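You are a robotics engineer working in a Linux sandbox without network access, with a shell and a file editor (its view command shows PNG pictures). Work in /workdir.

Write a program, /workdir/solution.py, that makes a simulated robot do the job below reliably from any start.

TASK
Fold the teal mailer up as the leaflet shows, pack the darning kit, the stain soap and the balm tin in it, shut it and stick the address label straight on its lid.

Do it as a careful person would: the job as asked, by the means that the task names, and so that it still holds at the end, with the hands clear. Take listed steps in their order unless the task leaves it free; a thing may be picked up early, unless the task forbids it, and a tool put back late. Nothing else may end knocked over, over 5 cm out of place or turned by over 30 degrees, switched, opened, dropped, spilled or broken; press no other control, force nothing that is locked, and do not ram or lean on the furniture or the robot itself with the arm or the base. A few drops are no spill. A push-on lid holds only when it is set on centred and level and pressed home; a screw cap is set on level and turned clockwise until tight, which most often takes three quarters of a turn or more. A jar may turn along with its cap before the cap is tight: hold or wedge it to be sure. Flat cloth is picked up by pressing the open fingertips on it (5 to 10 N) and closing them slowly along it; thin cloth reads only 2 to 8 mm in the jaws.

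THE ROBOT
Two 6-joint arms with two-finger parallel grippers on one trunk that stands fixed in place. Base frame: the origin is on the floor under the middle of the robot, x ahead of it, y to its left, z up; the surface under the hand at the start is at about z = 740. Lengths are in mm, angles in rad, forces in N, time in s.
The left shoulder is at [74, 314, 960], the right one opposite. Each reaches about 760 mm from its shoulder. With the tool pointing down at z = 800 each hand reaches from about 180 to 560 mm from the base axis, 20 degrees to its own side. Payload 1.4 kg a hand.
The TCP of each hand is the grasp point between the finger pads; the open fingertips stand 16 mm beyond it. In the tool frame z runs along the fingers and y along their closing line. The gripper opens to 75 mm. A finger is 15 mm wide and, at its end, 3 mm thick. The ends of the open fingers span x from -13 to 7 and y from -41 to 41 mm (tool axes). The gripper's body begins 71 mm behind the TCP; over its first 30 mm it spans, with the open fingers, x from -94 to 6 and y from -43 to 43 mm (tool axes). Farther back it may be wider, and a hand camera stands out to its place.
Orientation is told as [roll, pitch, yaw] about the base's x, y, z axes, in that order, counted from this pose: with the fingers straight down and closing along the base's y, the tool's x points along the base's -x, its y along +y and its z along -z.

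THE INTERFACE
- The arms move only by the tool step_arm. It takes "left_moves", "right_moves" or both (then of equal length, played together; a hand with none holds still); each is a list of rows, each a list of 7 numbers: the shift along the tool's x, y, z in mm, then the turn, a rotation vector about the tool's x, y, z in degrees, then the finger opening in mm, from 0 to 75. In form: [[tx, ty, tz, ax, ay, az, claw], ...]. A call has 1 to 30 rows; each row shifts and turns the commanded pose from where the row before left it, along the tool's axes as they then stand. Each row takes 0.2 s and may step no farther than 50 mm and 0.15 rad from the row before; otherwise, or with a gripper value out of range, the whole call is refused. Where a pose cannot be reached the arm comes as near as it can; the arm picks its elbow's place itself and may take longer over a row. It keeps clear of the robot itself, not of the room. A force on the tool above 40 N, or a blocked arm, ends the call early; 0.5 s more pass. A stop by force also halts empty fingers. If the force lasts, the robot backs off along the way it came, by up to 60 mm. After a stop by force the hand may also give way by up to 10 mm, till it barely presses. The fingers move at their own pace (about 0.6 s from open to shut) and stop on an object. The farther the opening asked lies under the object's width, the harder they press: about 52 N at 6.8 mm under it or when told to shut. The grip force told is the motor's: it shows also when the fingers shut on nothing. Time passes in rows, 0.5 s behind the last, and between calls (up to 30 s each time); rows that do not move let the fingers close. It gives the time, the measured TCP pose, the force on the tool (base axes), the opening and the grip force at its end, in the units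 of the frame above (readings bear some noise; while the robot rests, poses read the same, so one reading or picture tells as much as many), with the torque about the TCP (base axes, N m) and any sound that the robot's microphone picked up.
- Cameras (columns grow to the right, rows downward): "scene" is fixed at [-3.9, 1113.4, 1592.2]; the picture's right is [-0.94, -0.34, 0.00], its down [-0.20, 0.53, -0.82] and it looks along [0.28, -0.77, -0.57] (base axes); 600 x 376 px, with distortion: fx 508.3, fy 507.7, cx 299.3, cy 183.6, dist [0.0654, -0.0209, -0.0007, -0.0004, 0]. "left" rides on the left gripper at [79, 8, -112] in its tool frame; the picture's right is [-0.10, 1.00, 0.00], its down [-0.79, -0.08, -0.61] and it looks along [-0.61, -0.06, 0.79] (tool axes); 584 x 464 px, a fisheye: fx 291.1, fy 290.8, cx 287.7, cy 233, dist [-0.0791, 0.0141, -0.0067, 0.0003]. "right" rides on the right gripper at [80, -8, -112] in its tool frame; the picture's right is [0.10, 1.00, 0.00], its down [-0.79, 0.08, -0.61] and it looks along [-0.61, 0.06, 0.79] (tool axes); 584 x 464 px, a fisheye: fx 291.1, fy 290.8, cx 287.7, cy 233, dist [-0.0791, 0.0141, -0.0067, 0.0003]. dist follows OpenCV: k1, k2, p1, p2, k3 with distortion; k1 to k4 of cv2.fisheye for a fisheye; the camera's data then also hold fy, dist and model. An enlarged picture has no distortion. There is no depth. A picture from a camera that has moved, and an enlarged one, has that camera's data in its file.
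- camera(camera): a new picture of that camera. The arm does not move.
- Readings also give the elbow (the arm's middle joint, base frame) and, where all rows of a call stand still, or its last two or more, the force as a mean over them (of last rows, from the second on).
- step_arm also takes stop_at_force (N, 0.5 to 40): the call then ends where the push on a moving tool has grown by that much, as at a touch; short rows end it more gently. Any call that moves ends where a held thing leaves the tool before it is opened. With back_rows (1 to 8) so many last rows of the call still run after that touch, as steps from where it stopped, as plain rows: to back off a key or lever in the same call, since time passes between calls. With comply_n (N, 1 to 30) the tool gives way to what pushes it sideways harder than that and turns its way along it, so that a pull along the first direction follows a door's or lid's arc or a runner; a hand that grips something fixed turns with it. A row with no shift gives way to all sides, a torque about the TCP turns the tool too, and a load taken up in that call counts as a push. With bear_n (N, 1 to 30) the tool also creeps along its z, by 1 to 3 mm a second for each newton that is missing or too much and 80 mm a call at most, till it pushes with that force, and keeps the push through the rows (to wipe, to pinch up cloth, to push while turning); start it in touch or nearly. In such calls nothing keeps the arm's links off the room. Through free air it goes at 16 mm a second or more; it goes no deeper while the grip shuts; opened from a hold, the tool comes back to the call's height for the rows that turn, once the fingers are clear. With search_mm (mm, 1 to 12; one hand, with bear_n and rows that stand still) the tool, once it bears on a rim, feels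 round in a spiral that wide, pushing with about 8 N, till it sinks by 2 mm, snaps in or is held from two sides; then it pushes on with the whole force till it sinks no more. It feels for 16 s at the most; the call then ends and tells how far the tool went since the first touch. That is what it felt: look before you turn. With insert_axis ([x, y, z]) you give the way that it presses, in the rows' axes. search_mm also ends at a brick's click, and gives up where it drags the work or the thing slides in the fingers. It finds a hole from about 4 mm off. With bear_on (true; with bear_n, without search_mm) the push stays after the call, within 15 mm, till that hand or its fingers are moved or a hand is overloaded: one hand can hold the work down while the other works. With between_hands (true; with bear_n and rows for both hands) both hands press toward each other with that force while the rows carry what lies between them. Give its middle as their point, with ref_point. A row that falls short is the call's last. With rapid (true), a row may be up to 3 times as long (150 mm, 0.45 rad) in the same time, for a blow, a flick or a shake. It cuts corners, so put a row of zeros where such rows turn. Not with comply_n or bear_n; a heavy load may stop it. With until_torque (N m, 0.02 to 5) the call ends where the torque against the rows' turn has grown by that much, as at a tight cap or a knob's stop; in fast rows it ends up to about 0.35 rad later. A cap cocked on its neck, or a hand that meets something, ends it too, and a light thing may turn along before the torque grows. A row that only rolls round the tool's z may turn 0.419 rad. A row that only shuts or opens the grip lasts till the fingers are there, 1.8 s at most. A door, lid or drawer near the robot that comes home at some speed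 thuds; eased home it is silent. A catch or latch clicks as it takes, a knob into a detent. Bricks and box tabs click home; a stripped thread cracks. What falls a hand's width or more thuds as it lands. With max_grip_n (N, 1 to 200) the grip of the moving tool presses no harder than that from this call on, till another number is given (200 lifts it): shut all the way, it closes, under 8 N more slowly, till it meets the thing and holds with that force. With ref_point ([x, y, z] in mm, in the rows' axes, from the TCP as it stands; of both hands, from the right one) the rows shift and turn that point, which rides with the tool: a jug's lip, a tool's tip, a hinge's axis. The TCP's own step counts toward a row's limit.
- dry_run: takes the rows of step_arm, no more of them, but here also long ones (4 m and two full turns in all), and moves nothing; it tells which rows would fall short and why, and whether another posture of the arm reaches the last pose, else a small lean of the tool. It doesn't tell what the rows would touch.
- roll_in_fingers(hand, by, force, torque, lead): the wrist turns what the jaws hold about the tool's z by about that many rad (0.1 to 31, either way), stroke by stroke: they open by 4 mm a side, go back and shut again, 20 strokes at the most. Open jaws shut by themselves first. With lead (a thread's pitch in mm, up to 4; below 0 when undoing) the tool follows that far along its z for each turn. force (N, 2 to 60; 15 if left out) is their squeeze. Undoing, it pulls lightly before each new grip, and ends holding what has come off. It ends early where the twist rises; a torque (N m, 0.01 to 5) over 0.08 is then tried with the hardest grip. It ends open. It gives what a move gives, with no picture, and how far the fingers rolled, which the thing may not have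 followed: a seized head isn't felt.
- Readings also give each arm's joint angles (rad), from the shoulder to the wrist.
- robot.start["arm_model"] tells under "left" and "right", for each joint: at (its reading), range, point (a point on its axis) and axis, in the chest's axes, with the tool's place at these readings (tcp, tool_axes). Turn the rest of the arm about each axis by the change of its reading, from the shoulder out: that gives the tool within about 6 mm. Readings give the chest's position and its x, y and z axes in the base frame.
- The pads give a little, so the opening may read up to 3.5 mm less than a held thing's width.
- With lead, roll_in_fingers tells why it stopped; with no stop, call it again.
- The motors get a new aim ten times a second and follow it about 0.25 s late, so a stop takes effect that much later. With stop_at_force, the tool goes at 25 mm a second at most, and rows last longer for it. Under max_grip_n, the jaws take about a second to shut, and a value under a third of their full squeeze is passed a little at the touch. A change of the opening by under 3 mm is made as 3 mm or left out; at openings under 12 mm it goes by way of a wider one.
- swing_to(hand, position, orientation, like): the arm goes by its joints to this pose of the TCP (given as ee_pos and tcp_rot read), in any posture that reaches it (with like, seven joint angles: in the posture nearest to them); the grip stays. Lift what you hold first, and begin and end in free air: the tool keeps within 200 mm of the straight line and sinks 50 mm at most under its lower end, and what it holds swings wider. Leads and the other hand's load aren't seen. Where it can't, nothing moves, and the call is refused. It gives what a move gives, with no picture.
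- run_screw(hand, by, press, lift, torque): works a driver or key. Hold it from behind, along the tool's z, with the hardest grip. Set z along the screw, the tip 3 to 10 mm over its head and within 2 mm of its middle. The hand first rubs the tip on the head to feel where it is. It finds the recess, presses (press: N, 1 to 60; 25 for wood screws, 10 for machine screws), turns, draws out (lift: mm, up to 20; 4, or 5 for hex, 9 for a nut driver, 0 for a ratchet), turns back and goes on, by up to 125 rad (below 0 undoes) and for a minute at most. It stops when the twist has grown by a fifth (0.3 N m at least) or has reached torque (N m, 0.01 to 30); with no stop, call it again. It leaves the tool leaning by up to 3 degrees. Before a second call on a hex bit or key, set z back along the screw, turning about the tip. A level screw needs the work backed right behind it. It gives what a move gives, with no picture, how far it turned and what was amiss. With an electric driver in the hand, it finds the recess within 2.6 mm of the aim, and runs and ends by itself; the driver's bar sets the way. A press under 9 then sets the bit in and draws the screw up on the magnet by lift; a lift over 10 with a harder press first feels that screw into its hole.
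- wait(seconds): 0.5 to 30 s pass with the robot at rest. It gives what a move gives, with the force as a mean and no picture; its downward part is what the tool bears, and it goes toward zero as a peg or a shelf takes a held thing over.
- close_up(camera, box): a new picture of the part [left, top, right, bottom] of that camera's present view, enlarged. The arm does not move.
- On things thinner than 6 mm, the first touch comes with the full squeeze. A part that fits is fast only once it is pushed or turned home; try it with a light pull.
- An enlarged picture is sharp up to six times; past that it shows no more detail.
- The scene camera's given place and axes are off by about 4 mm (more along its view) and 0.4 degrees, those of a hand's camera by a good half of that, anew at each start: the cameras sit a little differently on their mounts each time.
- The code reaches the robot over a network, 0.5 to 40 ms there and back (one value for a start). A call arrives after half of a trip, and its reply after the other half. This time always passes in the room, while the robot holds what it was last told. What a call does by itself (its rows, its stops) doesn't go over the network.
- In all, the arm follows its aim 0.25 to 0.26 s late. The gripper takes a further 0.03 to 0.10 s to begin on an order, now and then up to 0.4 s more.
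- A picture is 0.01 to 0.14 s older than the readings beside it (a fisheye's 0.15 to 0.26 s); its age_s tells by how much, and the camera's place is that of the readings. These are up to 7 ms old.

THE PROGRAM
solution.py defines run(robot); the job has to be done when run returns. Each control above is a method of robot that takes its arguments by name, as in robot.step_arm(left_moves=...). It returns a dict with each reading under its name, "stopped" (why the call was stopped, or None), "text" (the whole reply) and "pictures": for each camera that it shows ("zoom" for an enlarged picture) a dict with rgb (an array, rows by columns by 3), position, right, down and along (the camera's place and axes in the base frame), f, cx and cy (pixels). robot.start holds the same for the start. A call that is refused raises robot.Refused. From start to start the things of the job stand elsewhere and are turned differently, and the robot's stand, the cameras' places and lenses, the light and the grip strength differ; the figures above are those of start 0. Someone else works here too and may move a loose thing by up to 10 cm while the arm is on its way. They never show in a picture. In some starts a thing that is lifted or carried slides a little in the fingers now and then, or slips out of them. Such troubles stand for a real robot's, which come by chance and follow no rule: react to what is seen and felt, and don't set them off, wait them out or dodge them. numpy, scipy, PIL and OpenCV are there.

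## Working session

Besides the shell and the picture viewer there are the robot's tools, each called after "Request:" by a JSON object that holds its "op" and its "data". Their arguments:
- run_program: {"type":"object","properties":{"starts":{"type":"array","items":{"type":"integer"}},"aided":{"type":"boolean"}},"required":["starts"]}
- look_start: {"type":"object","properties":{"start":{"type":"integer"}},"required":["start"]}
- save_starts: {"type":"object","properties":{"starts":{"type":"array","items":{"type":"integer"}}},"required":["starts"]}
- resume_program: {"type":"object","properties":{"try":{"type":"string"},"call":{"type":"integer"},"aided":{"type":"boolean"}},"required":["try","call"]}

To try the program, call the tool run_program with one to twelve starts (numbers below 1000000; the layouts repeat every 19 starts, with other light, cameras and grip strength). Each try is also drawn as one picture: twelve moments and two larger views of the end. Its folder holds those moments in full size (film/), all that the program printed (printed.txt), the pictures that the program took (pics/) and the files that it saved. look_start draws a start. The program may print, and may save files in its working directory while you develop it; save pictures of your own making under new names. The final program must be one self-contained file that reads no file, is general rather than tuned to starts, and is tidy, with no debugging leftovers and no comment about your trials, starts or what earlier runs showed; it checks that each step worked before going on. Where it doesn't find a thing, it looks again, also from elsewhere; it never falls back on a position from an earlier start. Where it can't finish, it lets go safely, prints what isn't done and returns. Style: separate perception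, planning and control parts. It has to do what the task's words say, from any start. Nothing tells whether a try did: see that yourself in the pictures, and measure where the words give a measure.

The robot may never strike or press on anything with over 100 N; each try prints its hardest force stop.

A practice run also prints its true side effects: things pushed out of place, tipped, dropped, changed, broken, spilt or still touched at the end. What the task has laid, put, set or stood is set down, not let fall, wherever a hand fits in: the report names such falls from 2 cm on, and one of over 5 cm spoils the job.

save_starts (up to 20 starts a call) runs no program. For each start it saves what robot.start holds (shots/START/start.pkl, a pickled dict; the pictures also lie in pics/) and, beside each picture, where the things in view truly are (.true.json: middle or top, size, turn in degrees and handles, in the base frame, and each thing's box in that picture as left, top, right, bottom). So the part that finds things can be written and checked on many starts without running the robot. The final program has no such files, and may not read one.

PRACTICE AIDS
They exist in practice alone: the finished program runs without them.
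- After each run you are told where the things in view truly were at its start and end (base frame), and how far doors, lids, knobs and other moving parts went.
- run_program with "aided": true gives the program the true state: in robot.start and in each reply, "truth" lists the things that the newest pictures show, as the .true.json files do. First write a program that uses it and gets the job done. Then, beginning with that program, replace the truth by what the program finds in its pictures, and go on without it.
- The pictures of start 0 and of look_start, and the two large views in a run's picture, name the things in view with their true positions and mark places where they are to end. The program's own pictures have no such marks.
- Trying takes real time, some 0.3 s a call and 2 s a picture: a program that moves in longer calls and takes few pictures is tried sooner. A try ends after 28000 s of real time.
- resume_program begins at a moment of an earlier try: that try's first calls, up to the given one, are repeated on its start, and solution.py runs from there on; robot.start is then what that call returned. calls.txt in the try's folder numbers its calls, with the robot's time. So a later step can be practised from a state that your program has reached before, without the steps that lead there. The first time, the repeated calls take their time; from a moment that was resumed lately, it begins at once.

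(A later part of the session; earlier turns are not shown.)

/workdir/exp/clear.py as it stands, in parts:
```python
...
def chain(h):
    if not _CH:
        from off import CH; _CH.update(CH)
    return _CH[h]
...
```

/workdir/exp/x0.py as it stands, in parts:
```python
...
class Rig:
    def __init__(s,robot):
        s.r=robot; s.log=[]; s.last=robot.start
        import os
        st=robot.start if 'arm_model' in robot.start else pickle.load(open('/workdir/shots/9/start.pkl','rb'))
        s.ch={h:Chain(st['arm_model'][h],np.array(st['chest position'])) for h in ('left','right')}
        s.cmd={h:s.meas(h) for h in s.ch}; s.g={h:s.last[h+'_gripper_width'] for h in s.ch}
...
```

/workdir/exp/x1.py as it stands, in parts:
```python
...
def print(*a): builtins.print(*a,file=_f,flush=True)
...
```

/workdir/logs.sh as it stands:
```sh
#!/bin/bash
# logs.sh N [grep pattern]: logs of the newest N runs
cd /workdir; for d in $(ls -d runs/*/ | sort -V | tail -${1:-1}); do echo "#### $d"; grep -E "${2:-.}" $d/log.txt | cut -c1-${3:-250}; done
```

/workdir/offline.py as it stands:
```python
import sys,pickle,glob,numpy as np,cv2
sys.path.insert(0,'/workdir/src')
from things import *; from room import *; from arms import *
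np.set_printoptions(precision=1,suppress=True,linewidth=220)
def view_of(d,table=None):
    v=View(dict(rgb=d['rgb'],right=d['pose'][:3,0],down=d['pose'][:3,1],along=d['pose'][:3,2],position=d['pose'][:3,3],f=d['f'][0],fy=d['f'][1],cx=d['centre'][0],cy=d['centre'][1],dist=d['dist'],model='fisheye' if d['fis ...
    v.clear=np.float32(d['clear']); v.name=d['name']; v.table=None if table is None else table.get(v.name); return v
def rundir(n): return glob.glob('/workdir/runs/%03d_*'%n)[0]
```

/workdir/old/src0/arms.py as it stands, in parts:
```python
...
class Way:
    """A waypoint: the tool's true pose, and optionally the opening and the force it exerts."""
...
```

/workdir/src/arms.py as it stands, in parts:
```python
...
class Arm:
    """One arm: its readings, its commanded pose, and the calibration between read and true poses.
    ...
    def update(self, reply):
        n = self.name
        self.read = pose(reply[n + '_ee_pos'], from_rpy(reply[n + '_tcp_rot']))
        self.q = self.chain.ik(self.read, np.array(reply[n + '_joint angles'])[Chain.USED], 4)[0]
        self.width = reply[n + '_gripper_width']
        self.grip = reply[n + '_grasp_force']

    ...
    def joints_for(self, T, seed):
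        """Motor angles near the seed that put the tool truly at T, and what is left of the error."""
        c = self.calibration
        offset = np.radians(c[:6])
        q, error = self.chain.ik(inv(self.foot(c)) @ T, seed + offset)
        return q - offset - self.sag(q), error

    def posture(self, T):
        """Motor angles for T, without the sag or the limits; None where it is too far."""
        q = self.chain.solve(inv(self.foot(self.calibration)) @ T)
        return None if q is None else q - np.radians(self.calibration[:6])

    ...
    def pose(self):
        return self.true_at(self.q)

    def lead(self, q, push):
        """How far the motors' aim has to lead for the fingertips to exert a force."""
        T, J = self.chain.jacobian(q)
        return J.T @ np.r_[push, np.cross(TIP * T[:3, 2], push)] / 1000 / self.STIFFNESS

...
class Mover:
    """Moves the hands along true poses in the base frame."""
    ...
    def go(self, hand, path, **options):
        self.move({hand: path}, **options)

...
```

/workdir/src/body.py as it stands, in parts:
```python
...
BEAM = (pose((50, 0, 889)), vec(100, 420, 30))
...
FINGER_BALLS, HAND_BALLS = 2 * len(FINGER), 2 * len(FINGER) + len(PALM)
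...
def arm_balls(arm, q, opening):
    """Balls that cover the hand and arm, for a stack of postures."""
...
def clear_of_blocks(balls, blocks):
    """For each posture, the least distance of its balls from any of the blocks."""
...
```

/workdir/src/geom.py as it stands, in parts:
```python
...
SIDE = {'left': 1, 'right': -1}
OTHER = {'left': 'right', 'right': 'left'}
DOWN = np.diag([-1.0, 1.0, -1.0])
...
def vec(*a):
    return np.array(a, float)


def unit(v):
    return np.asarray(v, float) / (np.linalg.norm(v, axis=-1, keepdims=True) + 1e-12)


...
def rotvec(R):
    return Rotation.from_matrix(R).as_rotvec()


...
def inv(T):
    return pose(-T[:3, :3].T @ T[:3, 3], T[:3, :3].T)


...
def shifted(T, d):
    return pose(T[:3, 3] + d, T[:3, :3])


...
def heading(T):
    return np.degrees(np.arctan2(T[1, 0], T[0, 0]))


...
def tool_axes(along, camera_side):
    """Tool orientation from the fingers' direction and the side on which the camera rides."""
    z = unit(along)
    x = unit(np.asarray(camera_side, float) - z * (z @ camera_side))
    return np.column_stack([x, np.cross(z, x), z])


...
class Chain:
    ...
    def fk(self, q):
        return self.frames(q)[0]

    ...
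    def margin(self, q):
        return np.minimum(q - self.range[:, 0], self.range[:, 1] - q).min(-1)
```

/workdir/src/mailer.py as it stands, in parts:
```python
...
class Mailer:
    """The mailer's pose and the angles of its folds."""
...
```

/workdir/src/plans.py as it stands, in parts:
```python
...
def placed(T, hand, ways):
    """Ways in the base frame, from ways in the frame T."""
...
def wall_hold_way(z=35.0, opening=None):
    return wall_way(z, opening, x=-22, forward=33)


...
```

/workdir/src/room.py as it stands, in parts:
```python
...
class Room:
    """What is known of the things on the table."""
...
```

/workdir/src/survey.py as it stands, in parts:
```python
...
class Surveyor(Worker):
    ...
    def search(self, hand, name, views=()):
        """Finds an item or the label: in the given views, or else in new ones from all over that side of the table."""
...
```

Request:
{"op": "run_program", "data": {"starts": [9,0,1,2], "aided": true}}

```text
start 9: the program ran to its end; ended at 351 s after 167 calls; force stops 0; side effects: care parcel left side is still touched; care parcel left inner is still touched; picture: runs/099_start9/film.png
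truly, at the start (base frame, mm): teal mailer middle [436.0, 37.0, 741.0], turned -104.0 degrees; darning kit middle [434.0, 381.0, 748.0], turned -53.0 degrees; teal mailer inside top [440.0, 36.0, 743.0], turned -104.0 degrees; stain soap middle [655.0, 276.0, 748.0], turned -172.0 degrees; balm tin middle [629.0, 367.0, 748.0], turned 85.0 degrees; address label middle [432.0, -355.0, 815.0], turned -90.0 degrees; teal mailer left front ear middle [373.0, 185.0, 741.0], turned to -0.0 degrees (shut 90.0, open 0.0); label feeder middle [470.0, -354.0, 777.0], turned -90.0 degrees; teal mailer left wall top middle [478.0, 207.0, 741.0], turned to 0.0 degrees (shut 90.0, open 0.0); teal mailer left inner wall middle [486.0, 243.0, 741.0], turned to 0.0 degrees (shut 90.0, open 0.0); teal mailer left outer wall middle [469.0, 171.0, 741.0], turned to 0.0 degrees (shut 90.0, open 0.0); teal mailer front wall middle [341.0, 60.0, 741.0], turned to 0.0 degrees (shut 90.0, open 0.0); teal mailer right inner wall middle [385.0, -168.0, 741.0], turned to 0.0 degrees (shut 90.0, open 0.0); teal mailer left back ear middle [560.0, 139.0, 741.0], turned to 0.0 degrees (shut 90.0, open 0.0); teal mailer right wall top middle [394.0, -133.0, 741.0], turned to 0.0 degrees (shut 90.0, open 0.0); teal mailer right front ear middle [311.0, -65.0, 741.0], turned to -0.0 degrees (shut 90.0, open 0.0)
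truly, at the end (base frame, mm): teal mailer middle [397.0, 65.0, 745.0], turned -76.0 degrees; darning kit middle [434.0, 381.0, 748.0], turned -53.0 degrees; teal mailer inside top [401.0, 66.0, 747.0], turned -76.0 degrees; stain soap middle [655.0, 276.0, 748.0], turned -172.0 degrees; balm tin middle [629.0, 367.0, 748.0], turned 85.0 degrees; address label middle [432.0, -355.0, 815.0], turned -90.0 degrees; teal mailer left front ear middle [337.0, 154.0, 776.0], turned to 89.6 degrees (shut 90.0, open 0.0); teal mailer left inner wall middle [374.0, 160.0, 777.0], turned to 91.2 degrees (shut 90.0, open 0.0); teal mailer left outer wall middle [372.0, 166.0, 776.0], turned to 89.6 degrees (shut 90.0, open 0.0); teal mailer left wall top middle [373.0, 164.0, 810.0], turned to 89.2 degrees (shut 90.0, open 0.0); teal mailer left back ear middle [408.0, 171.0, 776.0], turned to 89.6 degrees (shut 90.0, open 0.0); teal mailer front wall middle [333.0, 50.0, 778.0], turned to 87.4 degrees (shut 90.0, open 0.0); teal mailer left lid wing middle [432.0, 198.0, 873.0], turned to 5.5 degrees (shut 90.0, open 0.0); teal mailer back wall middle [460.0, 81.0, 780.0], turned to 88.2 degrees (shut 90.0, open 0.0); teal mailer lid middle [461.0, 84.0, 876.0], turned to -0.1 degrees (shut 90.0, open 0.0); teal mailer tuck flap middle [463.0, 88.0, 969.0], turned to 0.0 degrees (shut 90.0, open 0.0)
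truly, parts that move: teal mailer left front ear turns from 90 (shut) to 0 (open) degrees: -0 at the start, -0 to 155 on the way, 89.6 at the end; teal mailer left wall top turns from 90 (shut) to 0 (open) degrees: 0 at the start, 0 to 97.9 on the way, 89.2 at the end; teal mailer left inner wall turns from 90 (shut) to 0 (open) degrees: 0 at the start, 0 to 110.7 on the way, 91.2 at the end; teal mailer left outer wall turns from 90 (shut) to 0 (open) degrees: 0 at the start, -0.1 to 90.4 on the way, 89.6 at the end; teal mailer front wall turns from 90 (shut) to 0 (open) degrees: 0 at the start, 0 to 87.4 on the way, 87.4 at the end; teal mailer right inner wall turns from 90 (shut) to 0 (open) degrees: 0 at the start, 0 to 0.6 on the way, 0.6 at the end; teal mailer left back ear turns from 90 (shut) to 0 (open) degrees: 0 at the start, -77.1 to 141.8 on the way, 89.6 at the end; teal mailer right wall top turns from 90 (shut) to 0 (open) degrees: 0 at the start, 0 to 0.8 on the way, 0.7 at the end

start 0: the program ran to its end; ended at 371 s after 175 calls; force stops 0; side effects: care parcel left side is still touched; care parcel left inner is still touched; picture: runs/099_start0/film.png
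truly, at the start (base frame, mm): teal mailer middle [302.0, 48.0, 741.0], turned -87.0 degrees; darning kit middle [521.0, 262.0, 748.0], turned 8.0 degrees; teal mailer inside top [306.0, 48.0, 743.0], turned -87.0 degrees; stain soap middle [571.0, 349.0, 748.0], turned -33.0 degrees; balm tin middle [439.0, 378.0, 748.0], turned -126.0 degrees; address label middle [393.0, -392.0, 815.0], turned -81.0 degrees; teal mailer right outer wall middle [308.0, -89.0, 741.0], turned to 0.0 degrees (shut 90.0, open 0.0); teal mailer right front ear middle [211.0, -85.0, 741.0], turned to -0.0 degrees (shut 90.0, open 0.0); teal mailer right wall top middle [310.0, -127.0, 741.0], turned to 0.0 degrees (shut 90.0, open 0.0); teal mailer front wall middle [204.0, 43.0, 741.0], turned to 0.0 degrees (shut 90.0, open 0.0); teal mailer right inner wall middle [311.0, -163.0, 741.0], turned to 0.0 degrees (shut 90.0, open 0.0); teal mailer right back ear middle [404.0, -76.0, 741.0], turned to 0.0 degrees (shut 90.0, open 0.0); teal mailer back wall middle [400.0, 53.0, 741.0], turned to -0.0 degrees (shut 90.0, open 0.0); teal mailer left front ear middle [199.0, 172.0, 741.0], turned to -0.0 degrees (shut 90.0, open 0.0); teal mailer left outer wall middle [295.0, 185.0, 741.0], turned to 0.0 degrees (shut 90.0, open 0.0); teal mailer right lid wing middle [502.0, -60.0, 741.0], turned to 0.0 degrees (shut 90.0, open 0.0)
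truly, at the end (base frame, mm): teal mailer middle [411.0, 53.0, 744.0], turned -78.0 degrees; darning kit middle [442.0, 502.0, 748.0], turned 28.0 degrees; teal mailer inside top [415.0, 54.0, 745.0], turned -78.0 degrees; stain soap middle [571.0, 349.0, 748.0], turned -33.0 degrees; balm tin middle [439.0, 378.0, 748.0], turned -126.0 degrees; address label middle [393.0, -392.0, 815.0], turned -81.0 degrees; teal mailer left front ear middle [355.0, 144.0, 776.0], turned to 89.6 degrees (shut 90.0, open 0.0); teal mailer left inner wall middle [391.0, 148.0, 778.0], turned to 98.5 degrees (shut 90.0, open 0.0); teal mailer left outer wall middle [390.0, 155.0, 776.0], turned to 89.7 degrees (shut 90.0, open 0.0); teal mailer left wall top middle [390.0, 152.0, 811.0], turned to 81.8 degrees (shut 90.0, open 0.0); teal mailer left back ear middle [426.0, 158.0, 776.0], turned to 89.6 degrees (shut 90.0, open 0.0); teal mailer front wall middle [346.0, 40.0, 777.0], turned to 87.2 degrees (shut 90.0, open 0.0); teal mailer left lid wing middle [450.0, 182.0, 874.0], turned to 8.6 degrees (shut 90.0, open 0.0); teal mailer back wall middle [474.0, 66.0, 778.0], turned to 88.1 degrees (shut 90.0, open 0.0); teal mailer lid middle [477.0, 68.0, 875.0], turned to -1.0 degrees (shut 90.0, open 0.0); teal mailer tuck flap middle [481.0, 70.0, 967.0], turned to 0.0 degrees (shut 90.0, open 0.0)
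truly, parts that move: teal mailer right outer wall turns from 90 (shut) to 0 (open) degrees: 0 at the start, 0 to 2.5 on the way, 0.4 at the end; teal mailer right front ear turns from 90 (shut) to 0 (open) degrees: -0 at the start, -0 to 1.7 on the way, 1 at the end; teal mailer right wall top turns from 90 (shut) to 0 (open) degrees: 0 at the start, 0 to 1 on the way, 0.9 at the end; teal mailer front wall turns from 90 (shut) to 0 (open) degrees: 0 at the start, 0 to 87.2 on the way, 87.2 at the end; teal mailer right inner wall turns from 90 (shut) to 0 (open) degrees: 0 at the start, 0 to 0.7 on the way, 0.7 at the end; teal mailer right back ear turns from 90 (shut) to 0 (open) degrees: 0 at the start, -77.5 to 1.3 on the way, -32.1 at the end; teal mailer back wall turns from 90 (shut) to 0 (open) degrees: -0 at the start, -0 to 162 on the way, 88.1 at the end; teal mailer left front ear turns from 90 (shut) to 0 (open) degrees: -0 at the start, -0 to 159.3 on the way, 89.6 at the end

start 1: the program ran to its end; ended at 355 s after 169 calls; force stops 0; side effects: care parcel left side is still touched; care parcel left inner is still touched; picture: runs/099_start1/film.png
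truly, at the start (base frame, mm): teal mailer middle [378.0, 95.0, 741.0], turned -81.0 degrees; darning kit middle [455.0, 364.0, 748.0], turned -66.0 degrees; teal mailer inside top [382.0, 96.0, 743.0], turned -81.0 degrees; stain soap middle [536.0, 467.0, 748.0], turned 139.0 degrees; balm tin middle [682.0, 312.0, 748.0], turned -135.0 degrees; address label middle [549.0, -341.0, 815.0], turned -128.0 degrees; teal mailer right front ear middle [303.0, -47.0, 741.0], turned to -0.0 degrees (shut 90.0, open 0.0); teal mailer front wall middle [282.0, 80.0, 741.0], turned to 0.0 degrees (shut 90.0, open 0.0); teal mailer right outer wall middle [400.0, -40.0, 741.0], turned to 0.0 degrees (shut 90.0, open 0.0); teal mailer right wall top middle [405.0, -77.0, 741.0], turned to 0.0 degrees (shut 90.0, open 0.0); teal mailer left wall top middle [351.0, 268.0, 741.0], turned to 0.0 degrees (shut 90.0, open 0.0); teal mailer left outer wall middle [357.0, 231.0, 741.0], turned to 0.0 degrees (shut 90.0, open 0.0); teal mailer left front ear middle [263.0, 208.0, 741.0], turned to -0.0 degrees (shut 90.0, open 0.0); teal mailer left inner wall middle [345.0, 305.0, 741.0], turned to 0.0 degrees (shut 90.0, open 0.0); teal mailer right inner wall middle [411.0, -114.0, 741.0], turned to 0.0 degrees (shut 90.0, open 0.0); teal mailer left back ear middle [454.0, 238.0, 741.0], turned to 0.0 degrees (shut 90.0, open 0.0)
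truly, at the end (base frame, mm): teal mailer middle [412.0, 64.0, 745.0], turned -76.0 degrees; darning kit middle [455.0, 364.0, 748.0], turned -66.0 degrees; teal mailer inside top [416.0, 65.0, 747.0], turned -76.0 degrees; stain soap middle [536.0, 467.0, 748.0], turned 139.0 degrees; balm tin middle [682.0, 312.0, 748.0], turned -135.0 degrees; address label middle [549.0, -341.0, 815.0], turned -128.0 degrees; teal mailer left front ear middle [353.0, 153.0, 775.0], turned to 89.6 degrees (shut 90.0, open 0.0); teal mailer left inner wall middle [388.0, 159.0, 777.0], turned to 93.3 degrees (shut 90.0, open 0.0); teal mailer left outer wall middle [387.0, 165.0, 776.0], turned to 89.6 degrees (shut 90.0, open 0.0); teal mailer left wall top middle [387.0, 163.0, 810.0], turned to 87.1 degrees (shut 90.0, open 0.0); teal mailer front wall middle [349.0, 49.0, 778.0], turned to 88.4 degrees (shut 90.0, open 0.0); teal mailer left lid wing middle [443.0, 196.0, 874.0], turned to 13.4 degrees (shut 90.0, open 0.0); teal mailer back wall middle [475.0, 81.0, 780.0], turned to 88.2 degrees (shut 90.0, open 0.0); teal mailer lid middle [477.0, 84.0, 876.0], turned to -1.1 degrees (shut 90.0, open 0.0); teal mailer tuck flap middle [480.0, 88.0, 969.0], turned to 0.0 degrees (shut 90.0, open 0.0); teal mailer right front ear middle [381.0, -76.0, 781.0], turned to 0.9 degrees (shut 90.0, open 0.0)
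truly, parts that move: teal mailer right front ear turns from 90 (shut) to 0 (open) degrees: -0 at the start, -0 to 1.7 on the way, 0.9 at the end; teal mailer front wall turns from 90 (shut) to 0 (open) degrees: 0 at the start, 0 to 88.8 on the way, 88.4 at the end; teal mailer right outer wall turns from 90 (shut) to 0 (open) degrees: 0 at the start, 0 to 2.6 on the way, 0.5 at the end; teal mailer right wall top turns from 90 (shut) to 0 (open) degrees: 0 at the start, 0 to 1 on the way, 0.9 at the end; teal mailer left wall top turns from 90 (shut) to 0 (open) degrees: 0 at the start, 0 to 87.1 on the way, 87.1 at the end; teal mailer left outer wall turns from 90 (shut) to 0 (open) degrees: 0 at the start, -0.1 to 90.4 on the way, 89.6 at the end; teal mailer left front ear turns from 90 (shut) to 0 (open) degrees: -0 at the start, -0 to 154.6 on the way, 89.6 at the end; teal mailer left inner wall turns from 90 (shut) to 0 (open) degrees: 0 at the start, 0 to 108.1 on the way, 93.3 at the end

start 2: the program ran to its end; ended at 65 s after 42 calls; force stops 0; side effects: none; picture: runs/099_start2/film.png
truly, at the start (base frame, mm): teal mailer middle [359.0, -86.0, 741.0], turned -110.0 degrees; darning kit middle [420.0, 381.0, 748.0], turned 124.0 degrees; teal mailer inside top [363.0, -87.0, 743.0], turned -110.0 degrees; stain soap middle [612.0, 243.0, 748.0], turned 100.0 degrees; balm tin middle [288.0, 271.0, 748.0], turned 31.0 degrees; address label middle [436.0, -468.0, 815.0], turned -112.0 degrees; teal mailer front wall middle [268.0, -52.0, 741.0], turned to 0.0 degrees (shut 90.0, open 0.0); teal mailer right outer wall middle [311.0, -215.0, 741.0], turned to 0.0 degrees (shut 90.0, open 0.0); teal mailer right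 front ear middle [224.0, -173.0, 741.0], turned to -0.0 degrees (shut 90.0, open 0.0); teal mailer back wall middle [451.0, -120.0, 741.0], turned to -0.0 degrees (shut 90.0, open 0.0); teal mailer right wall top middle [298.0, -250.0, 741.0], turned to 0.0 degrees (shut 90.0, open 0.0); teal mailer left front ear middle [314.0, 69.0, 741.0], turned to -0.0 degrees (shut 90.0, open 0.0); teal mailer left outer wall middle [407.0, 43.0, 741.0], turned to 0.0 degrees (shut 90.0, open 0.0); teal mailer right back ear middle [405.0, -240.0, 741.0], turned to 0.0 degrees (shut 90.0, open 0.0); teal mailer right inner wall middle [285.0, -284.0, 741.0], turned to 0.0 degrees (shut 90.0, open 0.0); teal mailer left wall top middle [420.0, 78.0, 741.0], turned to 0.0 degrees (shut 90.0, open 0.0)
truly, at the end (base frame, mm): teal mailer middle [359.0, -86.0, 741.0], turned -110.0 degrees; darning kit middle [420.0, 381.0, 748.0], turned 124.0 degrees; teal mailer inside top [363.0, -87.0, 743.0], turned -110.0 degrees; stain soap middle [612.0, 243.0, 748.0], turned 100.0 degrees; balm tin middle [288.0, 271.0, 748.0], turned 31.0 degrees; address label middle [436.0, -468.0, 815.0], turned -112.0 degrees; teal mailer right wall top middle [298.0, -250.0, 741.0], turned to 0.0 degrees (shut 90.0, open 0.0); teal mailer right inner wall middle [285.0, -284.0, 741.0], turned to 0.0 degrees (shut 90.0, open 0.0); teal mailer right front ear middle [224.0, -173.0, 741.0], turned to -0.0 degrees (shut 90.0, open 0.0); teal mailer right outer wall middle [311.0, -215.0, 741.0], turned to 0.0 degrees (shut 90.0, open 0.0); teal mailer right back ear middle [405.0, -240.0, 741.0], turned to 0.0 degrees (shut 90.0, open 0.0); teal mailer front wall middle [268.0, -52.0, 741.0], turned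 to 0.0 degrees (shut 90.0, open 0.0); teal mailer back wall middle [451.0, -120.0, 741.0], turned to -0.0 degrees (shut 90.0, open 0.0); teal mailer right lid wing middle [501.0, -264.0, 741.0], turned to 0.0 degrees (shut 90.0, open 0.0); teal mailer lid middle [541.0, -154.0, 741.0], turned to -0.0 degrees (shut 90.0, open 0.0); label feeder middle [471.0, -482.0, 777.0], turned -112.0 degrees
truly, parts that move: teal mailer front wall turns from 90 (shut) to 0 (open) degrees: 0 at the start, 0 to 0 on the way, 0 at the end; teal mailer right outer wall turns from 90 (shut) to 0 (open) degrees: 0 at the start, 0 to 0 on the way, 0 at the end; teal mailer right front ear turns from 90 (shut) to 0 (open) degrees: -0 at the start, -0 to -0 on the way, -0 at the end; teal mailer back wall turns from 90 (shut) to 0 (open) degrees: -0 at the start, -0 to -0 on the way, -0 at the end; teal mailer right wall top turns from 90 (shut) to 0 (open) degrees: 0 at the start, 0 to 0 on the way, 0 at the end; teal mailer left front ear turns from 90 (shut) to 0 (open) degrees: -0 at the start, -0 to -0 on the way, -0 at the end; teal mailer left outer wall turns from 90 (shut) to 0 (open) degrees: 0 at the start, 0 to 0 on the way, 0 at the end; teal mailer right back ear turns from 90 (shut) to 0 (open) degrees: 0 at the start, 0 to 0 on the way, 0 at the end
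```

```bash
cd /workdir; ./logs.sh 4 '^==|FAIL|STOP|heard|calib|far' 170
```

```text
#### runs/099_start0/
== 0 survey call 0 t=0 TRUE 302,48,3 t0 
calib 21 worst [0.8 0.9 1.2] gauge [-1.7  3.4  0.5] -0
far 108 label [ 3.8  2.7 -0.5] -0 | [-2.7 -0.7  0. ] -1 | [-3.6 -1.5  0. ] -49 | [-2.4  1.   0. ] 2
== 1 make_room call 53 t=87 TRUE 300,51,3 t0 
== 2 drag_blank call 65 t=111 TRUE 300,51,3 t0 
== 3 grip_lid call 75 t=129 TRUE 296,27,4 t0 
== 4 crease_back_wall call 96 t=169 TRUE 298,19,1 t0 B82 L8 lw6
== 5 raise_front_wall call 113 t=219 TRUE 399,2,28 t0 B104 lbe-44 lw4
== 6 fold_ears('left',) call 125 t=258 TRUE 418,9,-5 t0 F85 B91 rbe-32
== 7 raise_flap('left',) call 140 t=304 TRUE 420,7,-6 t0 F84 lfe95 lbe86 lw5
== 8 roll_wall('left',) call 149 t=321 TRUE 412,5,-8 t0 F86 B81 lw9 rbe-32
== 9 lock_wall('left',) call 153 t=335 TRUE 412,5,-8 t0 F86 lfe90 lbe90 lw9 lo90 lt68 li112
    heard: click, click _move:42<lock_wall:2072<_run_code:88<_run_module_as_main:203
== 10 change_hands call 163 t=354 TRUE 412,5,-8 t0 F87 lfe90 lbe90 lw9 lo90 lt82 li97
   STOP call 172  ["left hand out of reach, approached as far as the arm can: row 10 (row 10: the arm would meet the robot's body; short by 15.0 mm and 0.052 rad)"] _move
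FAIL Trouble('the left hand was stopped on its way') [('change_hands', 2099), ('carry', 2005), ('go', 1694), ('_move', 42), ('move', 1691)] call 172 TRUE 409,56,12 t1 F87
#### runs/099_start1/
== 0 survey call 0 t=0 TRUE 378,95,9 t0 
calib 21 worst [0.8 0.8 1.1] gauge [-4.3  2.   0.5] -0
far 158 label [-0.2  0.9 -0.5] 2 | [ 2.1 -0.3  0. ] 1 | [1.  1.1 0. ] -43 | [ 1.7 -0.2  0. ] 0
== 1 make_room call 55 t=95 TRUE 373,96,9 t0 
== 2 drag_blank call 57 t=98 TRUE 373,96,9 t0 
== 3 grip_lid call 67 t=116 TRUE 333,51,12 t0 
== 4 crease_back_wall call 86 t=150 TRUE 335,46,9 t0 B82 L9 lw5
== 5 raise_front_wall call 103 t=200 TRUE 404,-2,27 t0 B104 lbe-43 lw6
== 6 fold_ears('left',) call 115 t=234 TRUE 411,8,-5 t0 F88 B91 rbe-34
== 7 raise_flap('left',) call 130 t=280 TRUE 411,7,-5 t0 F87 lfe92 lbe90 lw6
== 8 roll_wall('left',) call 139 t=297 TRUE 407,1,-7 t0 F88 B86 lw14 rbe-34
== 9 lock_wall('left',) call 143 t=311 TRUE 407,1,-7 t0 F88 lfe90 lbe90 lw14 lo90 lt72 li108
   STOP call 146 stopped in row 1 (left hand): the held thing left the tool; the commanded pose is now the measured one [] _move:42<lock_wall:2071<_run_code:88<_run_modul
    heard: click, click _move:42<lock_wall:2076<_run_code:88<_run_module_as_main:203
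== 10 change_hands call 157 t=337 TRUE 407,1,-7 t0 F88 lfe90 lbe90 lw13 lo90 lt87 li92
   STOP call 166  ["left hand out of reach, approached as far as the arm can: row 11 (row 11: the arm would meet the robot's body; short by 12.0 mm and 0.035 rad)"] _move
FAIL Trouble('the left hand was stopped on its way') [('change_hands', 2099), ('carry', 2005), ('go', 1694), ('_move', 42), ('move', 1691)] call 166 TRUE 407,65,14 t2 F88
#### runs/099_start2/
== 0 survey call 0 t=0 TRUE 359,-86,-20 t0 
   STOP call 39  ["right hand out of reach, approached as far as the arm can: row 12 (row 12: the arm would meet the robot's body; short by 3.0 mm and 0.035 rad)"] travel
FAIL Trouble('the right arm was stopped on its way') [('survey', 1881), ('calibrate', 1852), ('travel', 1737), ('swing', 1705)] call 39 TRUE 359,-86,-20 t0 
#### runs/099_start9/
== 0 survey call 0 t=0 TRUE 436,37,-14 t0 
calib 21 worst [0.8 0.8 0.9] gauge [ 4.4 -1.6  0.5] -0
far 157 label [-2.1  2.5 -0.5] 0 | [0. 2. 0.] 0 | [-1.6 -3.7  0. ] 88 | [-0.8  2.6  0. ] -1
== 1 make_room call 53 t=90 TRUE 440,34,-14 t0 
== 2 drag_blank call 55 t=94 TRUE 440,34,-14 t0 
== 3 grip_lid call 65 t=114 TRUE 339,7,12 t0 
== 4 crease_back_wall call 86 t=153 TRUE 341,-5,13 t0 B80 L10 lw3
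== 5 raise_front_wall call 103 t=203 TRUE 409,5,32 t0 B104 lbe-44 lw2
   STOP call 109 stopped in row 5 (right hand): the held thing left the tool; the commanded pose is now the measured one [] _move:42<pinch:1761<_pinch:30<raise_front_wall
== 6 fold_ears('left',) call 114 t=230 TRUE 408,11,-4 t0 F86 B90 rbe-34
== 7 raise_flap('left',) call 129 t=276 TRUE 411,4,-7 t0 F85 lfe92 lbe84 lw6
== 8 roll_wall('left',) call 138 t=294 TRUE 407,1,-8 t0 F86 B88 lw6 rbe-33
== 9 lock_wall('left',) call 142 t=307 TRUE 407,-1,-8 t0 F86 lfe90 lbe90 lw6 lo90 lt69 li111
    heard: click, click _move:42<lock_wall:2072<_run_code:88<_run_module_as_main:203
== 10 change_hands call 155 t=333 TRUE 406,-1,-8 t0 F87 lfe90 lbe90 lw6 lo90 lt89 li90
   STOP call 164  ["left hand out of reach, approached as far as the arm can: row 11 (row 11: the arm would meet the robot's body; short by 5.0 mm and 0.017 rad)"] _move:
FAIL Trouble('the left hand was stopped on its way') [('change_hands', 2099), ('carry', 2005), ('go', 1694), ('_move', 42), ('move', 1691)] call 164 TRUE 401,63,14 t2 F87
```

```bash
cd /workdir && cat >> offline.py <<'E'
def load(run,index):
    s=pickle.load(open(glob.glob(f'/workdir/runs/{run}/state%02d.pkl'%index)[0],'rb')); A={h:Arm(h,s['start']) for h in SIDE}
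    for h,v in s['arms'].items(): vars(A[h]).update(v)
    r=Room(); vars(r).update(s['room']); r.mailer=Mailer(*s['mailer']); return A,r,s
E
cat > /tmp/a.py <<'E'
import sys; sys.path.insert(0,'/workdir')
from offline import *; from stages import *
for run in ('099_start9','099_start0','099_start1'):
    A,r,s=load(run,10); G=s['job']['places']['right']; a=A['left']; w=placed(G,'left',wall_hold_way()); q=a.joints_for(w.T,a.posture(w.T))[0]
    print(run,np.round(G[:2,3]),round(heading(G)),a.calibration[:12])
    for f in (0,7,10,14):
        ql=q+a.lead(q,vec(0,0,-f)); b=arm_balls(a,ql,0); d=[clear_of_blocks(b[:,i:i+1],[BEAM])[0] for i in range(b.shape[1]-6)]; i=int(np.argmin(d))
        c=a.calibration; a.calibration=np.zeros(18); b0=arm_balls(a,ql,0); a.calibration=c
        print(' ',f,i-HAND_BALLS,'%.0f'%d[i],b[0,i],'nominal %.0f'%clear_of_blocks(b0[:,:-6],[BEAM])[0])
E
python3 /tmp/a.py; grep -n "^ *3[6-9] \|^ *4[0-2] " runs/099_start2/calls.txt | cut -c1-300; head -5 runs/099_start2/calls.txt | cut -c1-200; ls runs/099_start2/pics | tail -4
```

```text
099_start9 [396.  71.] 13 [  0.4  -1.3  -0.4  -3.9   0.1  -1.2 -10.9  -1.7  -0.3   0.1  -0.1  -0.1]
  0 -1 55 [223.6 129.1 842.3  20. ] nominal 54
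  7 -1 42 [207.5 136.3 836.8  20. ] nominal 40
  10 -1 36 [200.6 139.4 835.   20. ] nominal 35
  14 -1 29 [191.4 143.5 833.   20. ] nominal 27
099_start0 [400.  60.] 11 [ 0.2 -0.7 -0.   2.1  1.7 -0.7 10.4 -3.1 -4.   0.1 -0.7 -0. ]
  0 -1 61 [229.6 123.4 842.2  20. ] nominal 53
  7 -1 44 [210.3 134.6 836.7  20. ] nominal 36
  10 -1 37 [202.  139.4 835.   20. ] nominal 30
  14 -1 28 [191.2 145.7 833.6  20. ] nominal 21
099_start1 [401.  75.] 14 [ 0.5 -1.1 -0.2  1.8  1.7 -0.7  5.5 -0.9 -1.5  0.   0.1 -0.1]
  0 -1 59 [226.7 129.4 842.2  20. ] nominal 56
  7 -1 42 [207.4 139.6 836.9  20. ] nominal 39
  10 -1 35 [199.2 144.  835.4  20. ] nominal 32
  14 -1 26 [188.3 149.7 834.   20. ] nominal 24
36:36 59.7 s camera
37:37 61.5 s step_arm
38:38 61.5 s camera
39:39 64.6 s step_arm
40:40 64.6 s close_up
41:41 64.7 s camera
42:42 64.7 s camera
1 2.9 s step_arm
2 4.8 s step_arm
3 8.9 s step_arm
4 9.0 s camera
5 12.3 s step_arm
050_left.json
050_left.png
051_right.json
051_right.png
```

```bash
cd /workdir && cat > solution.py <<'E'
import sys,pickle,re,time
sys.path.insert(0,'/workdir/src')
from arms import *; from body import *
def run(robot):
    m=Mover(robot); rnd=np.random.default_rng(1); out=[]; log=open('log.txt','w'); t0=time.time()
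    for h in SIDE:
        s=SIDE[h]
        m.go(OTHER[h],pose((270,-s*480,1000),DOWN)); m.go(h,[pose((330,s*250,1000),DOWN),Way(opening=0)])
        a=m[h]; n=0
        while n<450:
            d=vec(rnd.uniform(-.5,1.2),rnd.uniform(-1.2,1.2),-rnd.uniform(.1,1)); side=vec(rnd.uniform(-1,.4),rnd.uniform(-1,1),rnd.uniform(-.2,.5))
            T=pose((rnd.uniform(200,480),s*rnd.uniform(-150,500),rnd.uniform(755,1100) if rnd.random()<.5 else rnd.uniform(755,850)),tool_axes(d,side))
            step=unit(vec(-1,rnd.normal()*.5,rnd.normal()*.5))*3
            q=a.posture(T)
            if q is None or a.chain.margin(q)<.1: continue
            c=clear_of_blocks(arm_balls(a,q,0)[:,:-6],[BEAM])[0]
            if not 50<c<80: continue
            Q=[a.posture(shifted(T,step*i)) for i in range(28)]
            if any(x is None or a.chain.margin(x)<0.03 for x in Q): continue
            P=[a.command,a.chain.fk((q+a.command_q)/2)]+[shifted(T,step*i) for i in range(28)]
            rows=[[*D[:3,3].tolist(),*np.degrees(rotvec(D[:3,:3])).tolist(),0] for D in (inv(A)@B for A,B in zip(P,P[1:]))]
            try: r=robot.dry_run(**{h+'_moves':rows})
            except Exception as e: print(e,file=log); n+=1; continue
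            n+=1; out.append((h,np.array(Q),r['text']))
            if n<4: print(r['text'][:700],file=log,flush=True)
    pickle.dump(out,open('guard.pkl','wb')); print(time.time()-t0,file=log)
E
```

```text
(no output)
```

Request:
{"op": "run_program", "data": {"starts": [9], "aided": true}}

```text
start 9: the program ran to its end; ended at 28 s after 904 calls; force stops 0; side effects: none; picture: runs/100_start9/film.png
truly, at the start (base frame, mm): teal mailer middle [436.0, 37.0, 741.0], turned -104.0 degrees; darning kit middle [434.0, 381.0, 748.0], turned -53.0 degrees; teal mailer inside top [440.0, 36.0, 743.0], turned -104.0 degrees; stain soap middle [655.0, 276.0, 748.0], turned -172.0 degrees; balm tin middle [629.0, 367.0, 748.0], turned 85.0 degrees; address label middle [432.0, -355.0, 815.0], turned -90.0 degrees; teal mailer left front ear middle [373.0, 185.0, 741.0], turned to -0.0 degrees (shut 90.0, open 0.0); label feeder middle [470.0, -354.0, 777.0], turned -90.0 degrees; teal mailer left wall top middle [478.0, 207.0, 741.0], turned to 0.0 degrees (shut 90.0, open 0.0); teal mailer left inner wall middle [486.0, 243.0, 741.0], turned to 0.0 degrees (shut 90.0, open 0.0); teal mailer left outer wall middle [469.0, 171.0, 741.0], turned to 0.0 degrees (shut 90.0, open 0.0); teal mailer front wall middle [341.0, 60.0, 741.0], turned to 0.0 degrees (shut 90.0, open 0.0); teal mailer right inner wall middle [385.0, -168.0, 741.0], turned to 0.0 degrees (shut 90.0, open 0.0); teal mailer left back ear middle [560.0, 139.0, 741.0], turned to 0.0 degrees (shut 90.0, open 0.0); teal mailer right wall top middle [394.0, -133.0, 741.0], turned to 0.0 degrees (shut 90.0, open 0.0); teal mailer right front ear middle [311.0, -65.0,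 741.0], turned to -0.0 degrees (shut 90.0, open 0.0)
truly, at the end (base frame, mm): teal mailer middle [436.0, 37.0, 741.0], turned -104.0 degrees; darning kit middle [434.0, 381.0, 748.0], turned -53.0 degrees; teal mailer inside top [440.0, 36.0, 743.0], turned -104.0 degrees; stain soap middle [655.0, 276.0, 748.0], turned -172.0 degrees; balm tin middle [629.0, 367.0, 748.0], turned 85.0 degrees; address label middle [432.0, -355.0, 815.0], turned -90.0 degrees; teal mailer right inner wall middle [385.0, -168.0, 741.0], turned to 0.0 degrees (shut 90.0, open 0.0); label feeder middle [470.0, -354.0, 777.0], turned -90.0 degrees; teal mailer right wall top middle [394.0, -133.0, 741.0], turned to 0.0 degrees (shut 90.0, open 0.0); teal mailer right outer wall middle [403.0, -96.0, 741.0], turned to 0.0 degrees (shut 90.0, open 0.0); teal mailer right front ear middle [311.0, -65.0, 741.0], turned to -0.0 degrees (shut 90.0, open 0.0); teal mailer right back ear middle [499.0, -111.0, 741.0], turned to 0.0 degrees (shut 90.0, open 0.0); teal mailer right lid wing middle [597.0, -124.0, 741.0], turned to 0.0 degrees (shut 90.0, open 0.0); teal mailer front wall middle [341.0, 60.0, 741.0], turned to 0.0 degrees (shut 90.0, open 0.0); teal mailer left front ear middle [373.0, 185.0, 741.0], turned to -0.0 degrees (shut 90.0, open 0.0); teal mailer back wall middle [531.0, 14.0, 741.0], turned to -0.0 degrees (shut 90.0, open 0.0)
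truly, parts that move: teal mailer left front ear turns from 90 (shut) to 0 (open) degrees: -0 at the start, -0 to -0 on the way, -0 at the end; teal mailer left wall top turns from 90 (shut) to 0 (open) degrees: 0 at the start, 0 to 0 on the way, 0 at the end; teal mailer left inner wall turns from 90 (shut) to 0 (open) degrees: 0 at the start, 0 to 0 on the way, 0 at the end; teal mailer left outer wall turns from 90 (shut) to 0 (open) degrees: 0 at the start, 0 to 0 on the way, 0 at the end; teal mailer front wall turns from 90 (shut) to 0 (open) degrees: 0 at the start, 0 to 0 on the way, 0 at the end; teal mailer right inner wall turns from 90 (shut) to 0 (open) degrees: 0 at the start, 0 to 0 on the way, 0 at the end; teal mailer left back ear turns from 90 (shut) to 0 (open) degrees: 0 at the start, 0 to 0 on the way, 0 at the end; teal mailer right wall top turns from 90 (shut) to 0 (open) degrees: 0 at the start, 0 to 0 on the way, 0 at the end
```

```bash
cd /workdir; ./logs.sh 1 . 500 | head -30
```

```text
#### runs/100_start9/
left hand would fall short: row 28, 29 (row 28: the arm would meet the robot's body; short by 3.0 mm and 0.0 rad; no clear posture reaches the last pose from here; it does with the tool turned by [-0.052, 0.209, -0.14] rad about the base axes)
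every row is in reach
left hand would fall short: row 24, 25, 26, 27, 28, 29 (row 24: the arm would meet the robot's body; short by 4.0 mm and 0.0 rad; no clear posture reaches the last pose from here; it does with the tool turned by [-0.035, 0.227, 0.14] rad about the base axes)
every row is in reach
every row is in reach
right hand would fall short: row 29 (row 29: the arm would meet the robot's body; short by 4.0 mm and 0.0 rad; no clear posture reaches the last pose from here; it does with the tool turned by [-0.192, -0.052, -0.175] rad about the base axes)
115.02178597450256
```

```bash
cd /workdir && cat > /tmp/g.py <<'E'
import sys,re; sys.path.insert(0,'/workdir')
from offline import *
import matplotlib; matplotlib.use('Agg'); import matplotlib.pyplot as plt
st=pickle.load(open('shots/9/start.pkl','rb')); A={h:Arm(h,st) for h in SIDE}
D=pickle.load(open('runs/100_start9/guard.pkl','rb')); rows=[]; free=[]; why={}
for h,Q,t in D:
    m=re.search(r'\(row (\d+): ([^;]*)',t); a=A[h]
    if m is None: k=None
    else:
        k=int(m.group(1))-2; why[m.group(2)]=why.get(m.group(2),0)+1
        if k<1 or 'body' not in m.group(2): continue
    b=arm_balls(a,Q[k if k else -1],0)[:,:-6]; d=[clear_of_blocks(b[:,i:i+1],[BEAM])[0] for i in range(b.shape[1])]; i=int(np.argmin(d))
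    (rows if k else free).append((i-HAND_BALLS,d[i],*b[0,i],SIDE[h]))
rows=np.array(rows); free=np.array(free); print(why,len(rows),len(free))
for i in np.unique(rows[:,0]): r=rows[rows[:,0]==i]; f=free[free[:,0]==i]; print(int(i),len(r),np.percentile(r[:,1],(0,10,50,90,100)),'free min',np.sort(f[:,1])[:3])
fig,ax=plt.subplots(2,2,figsize=(15,10))
for k,sel in enumerate((rows[:,0]==-1,rows[:,0]!=-1)):
    r=rows[sel]; c=ax[k,0].scatter(r[:,2],r[:,4],c=r[:,1],cmap='jet',vmin=0,vmax=45); plt.colorbar(c); ax[k,0].set_aspect('equal'); ax[k,1].scatter(r[:,3],r[:,1],c=r[:,4],cmap='jet')
plt.tight_layout(); plt.savefig('v/a.png',dpi=80)
E
python3 /tmp/g.py
```

```text
Traceback (most recent call last):
  File "/tmp/g.py", line 3, in <module>
    import matplotlib; matplotlib.use('Agg'); import matplotlib.pyplot as plt
    ^^^^^^^^^^^^^^^^^
ModuleNotFoundError: No module named 'matplotlib'
```

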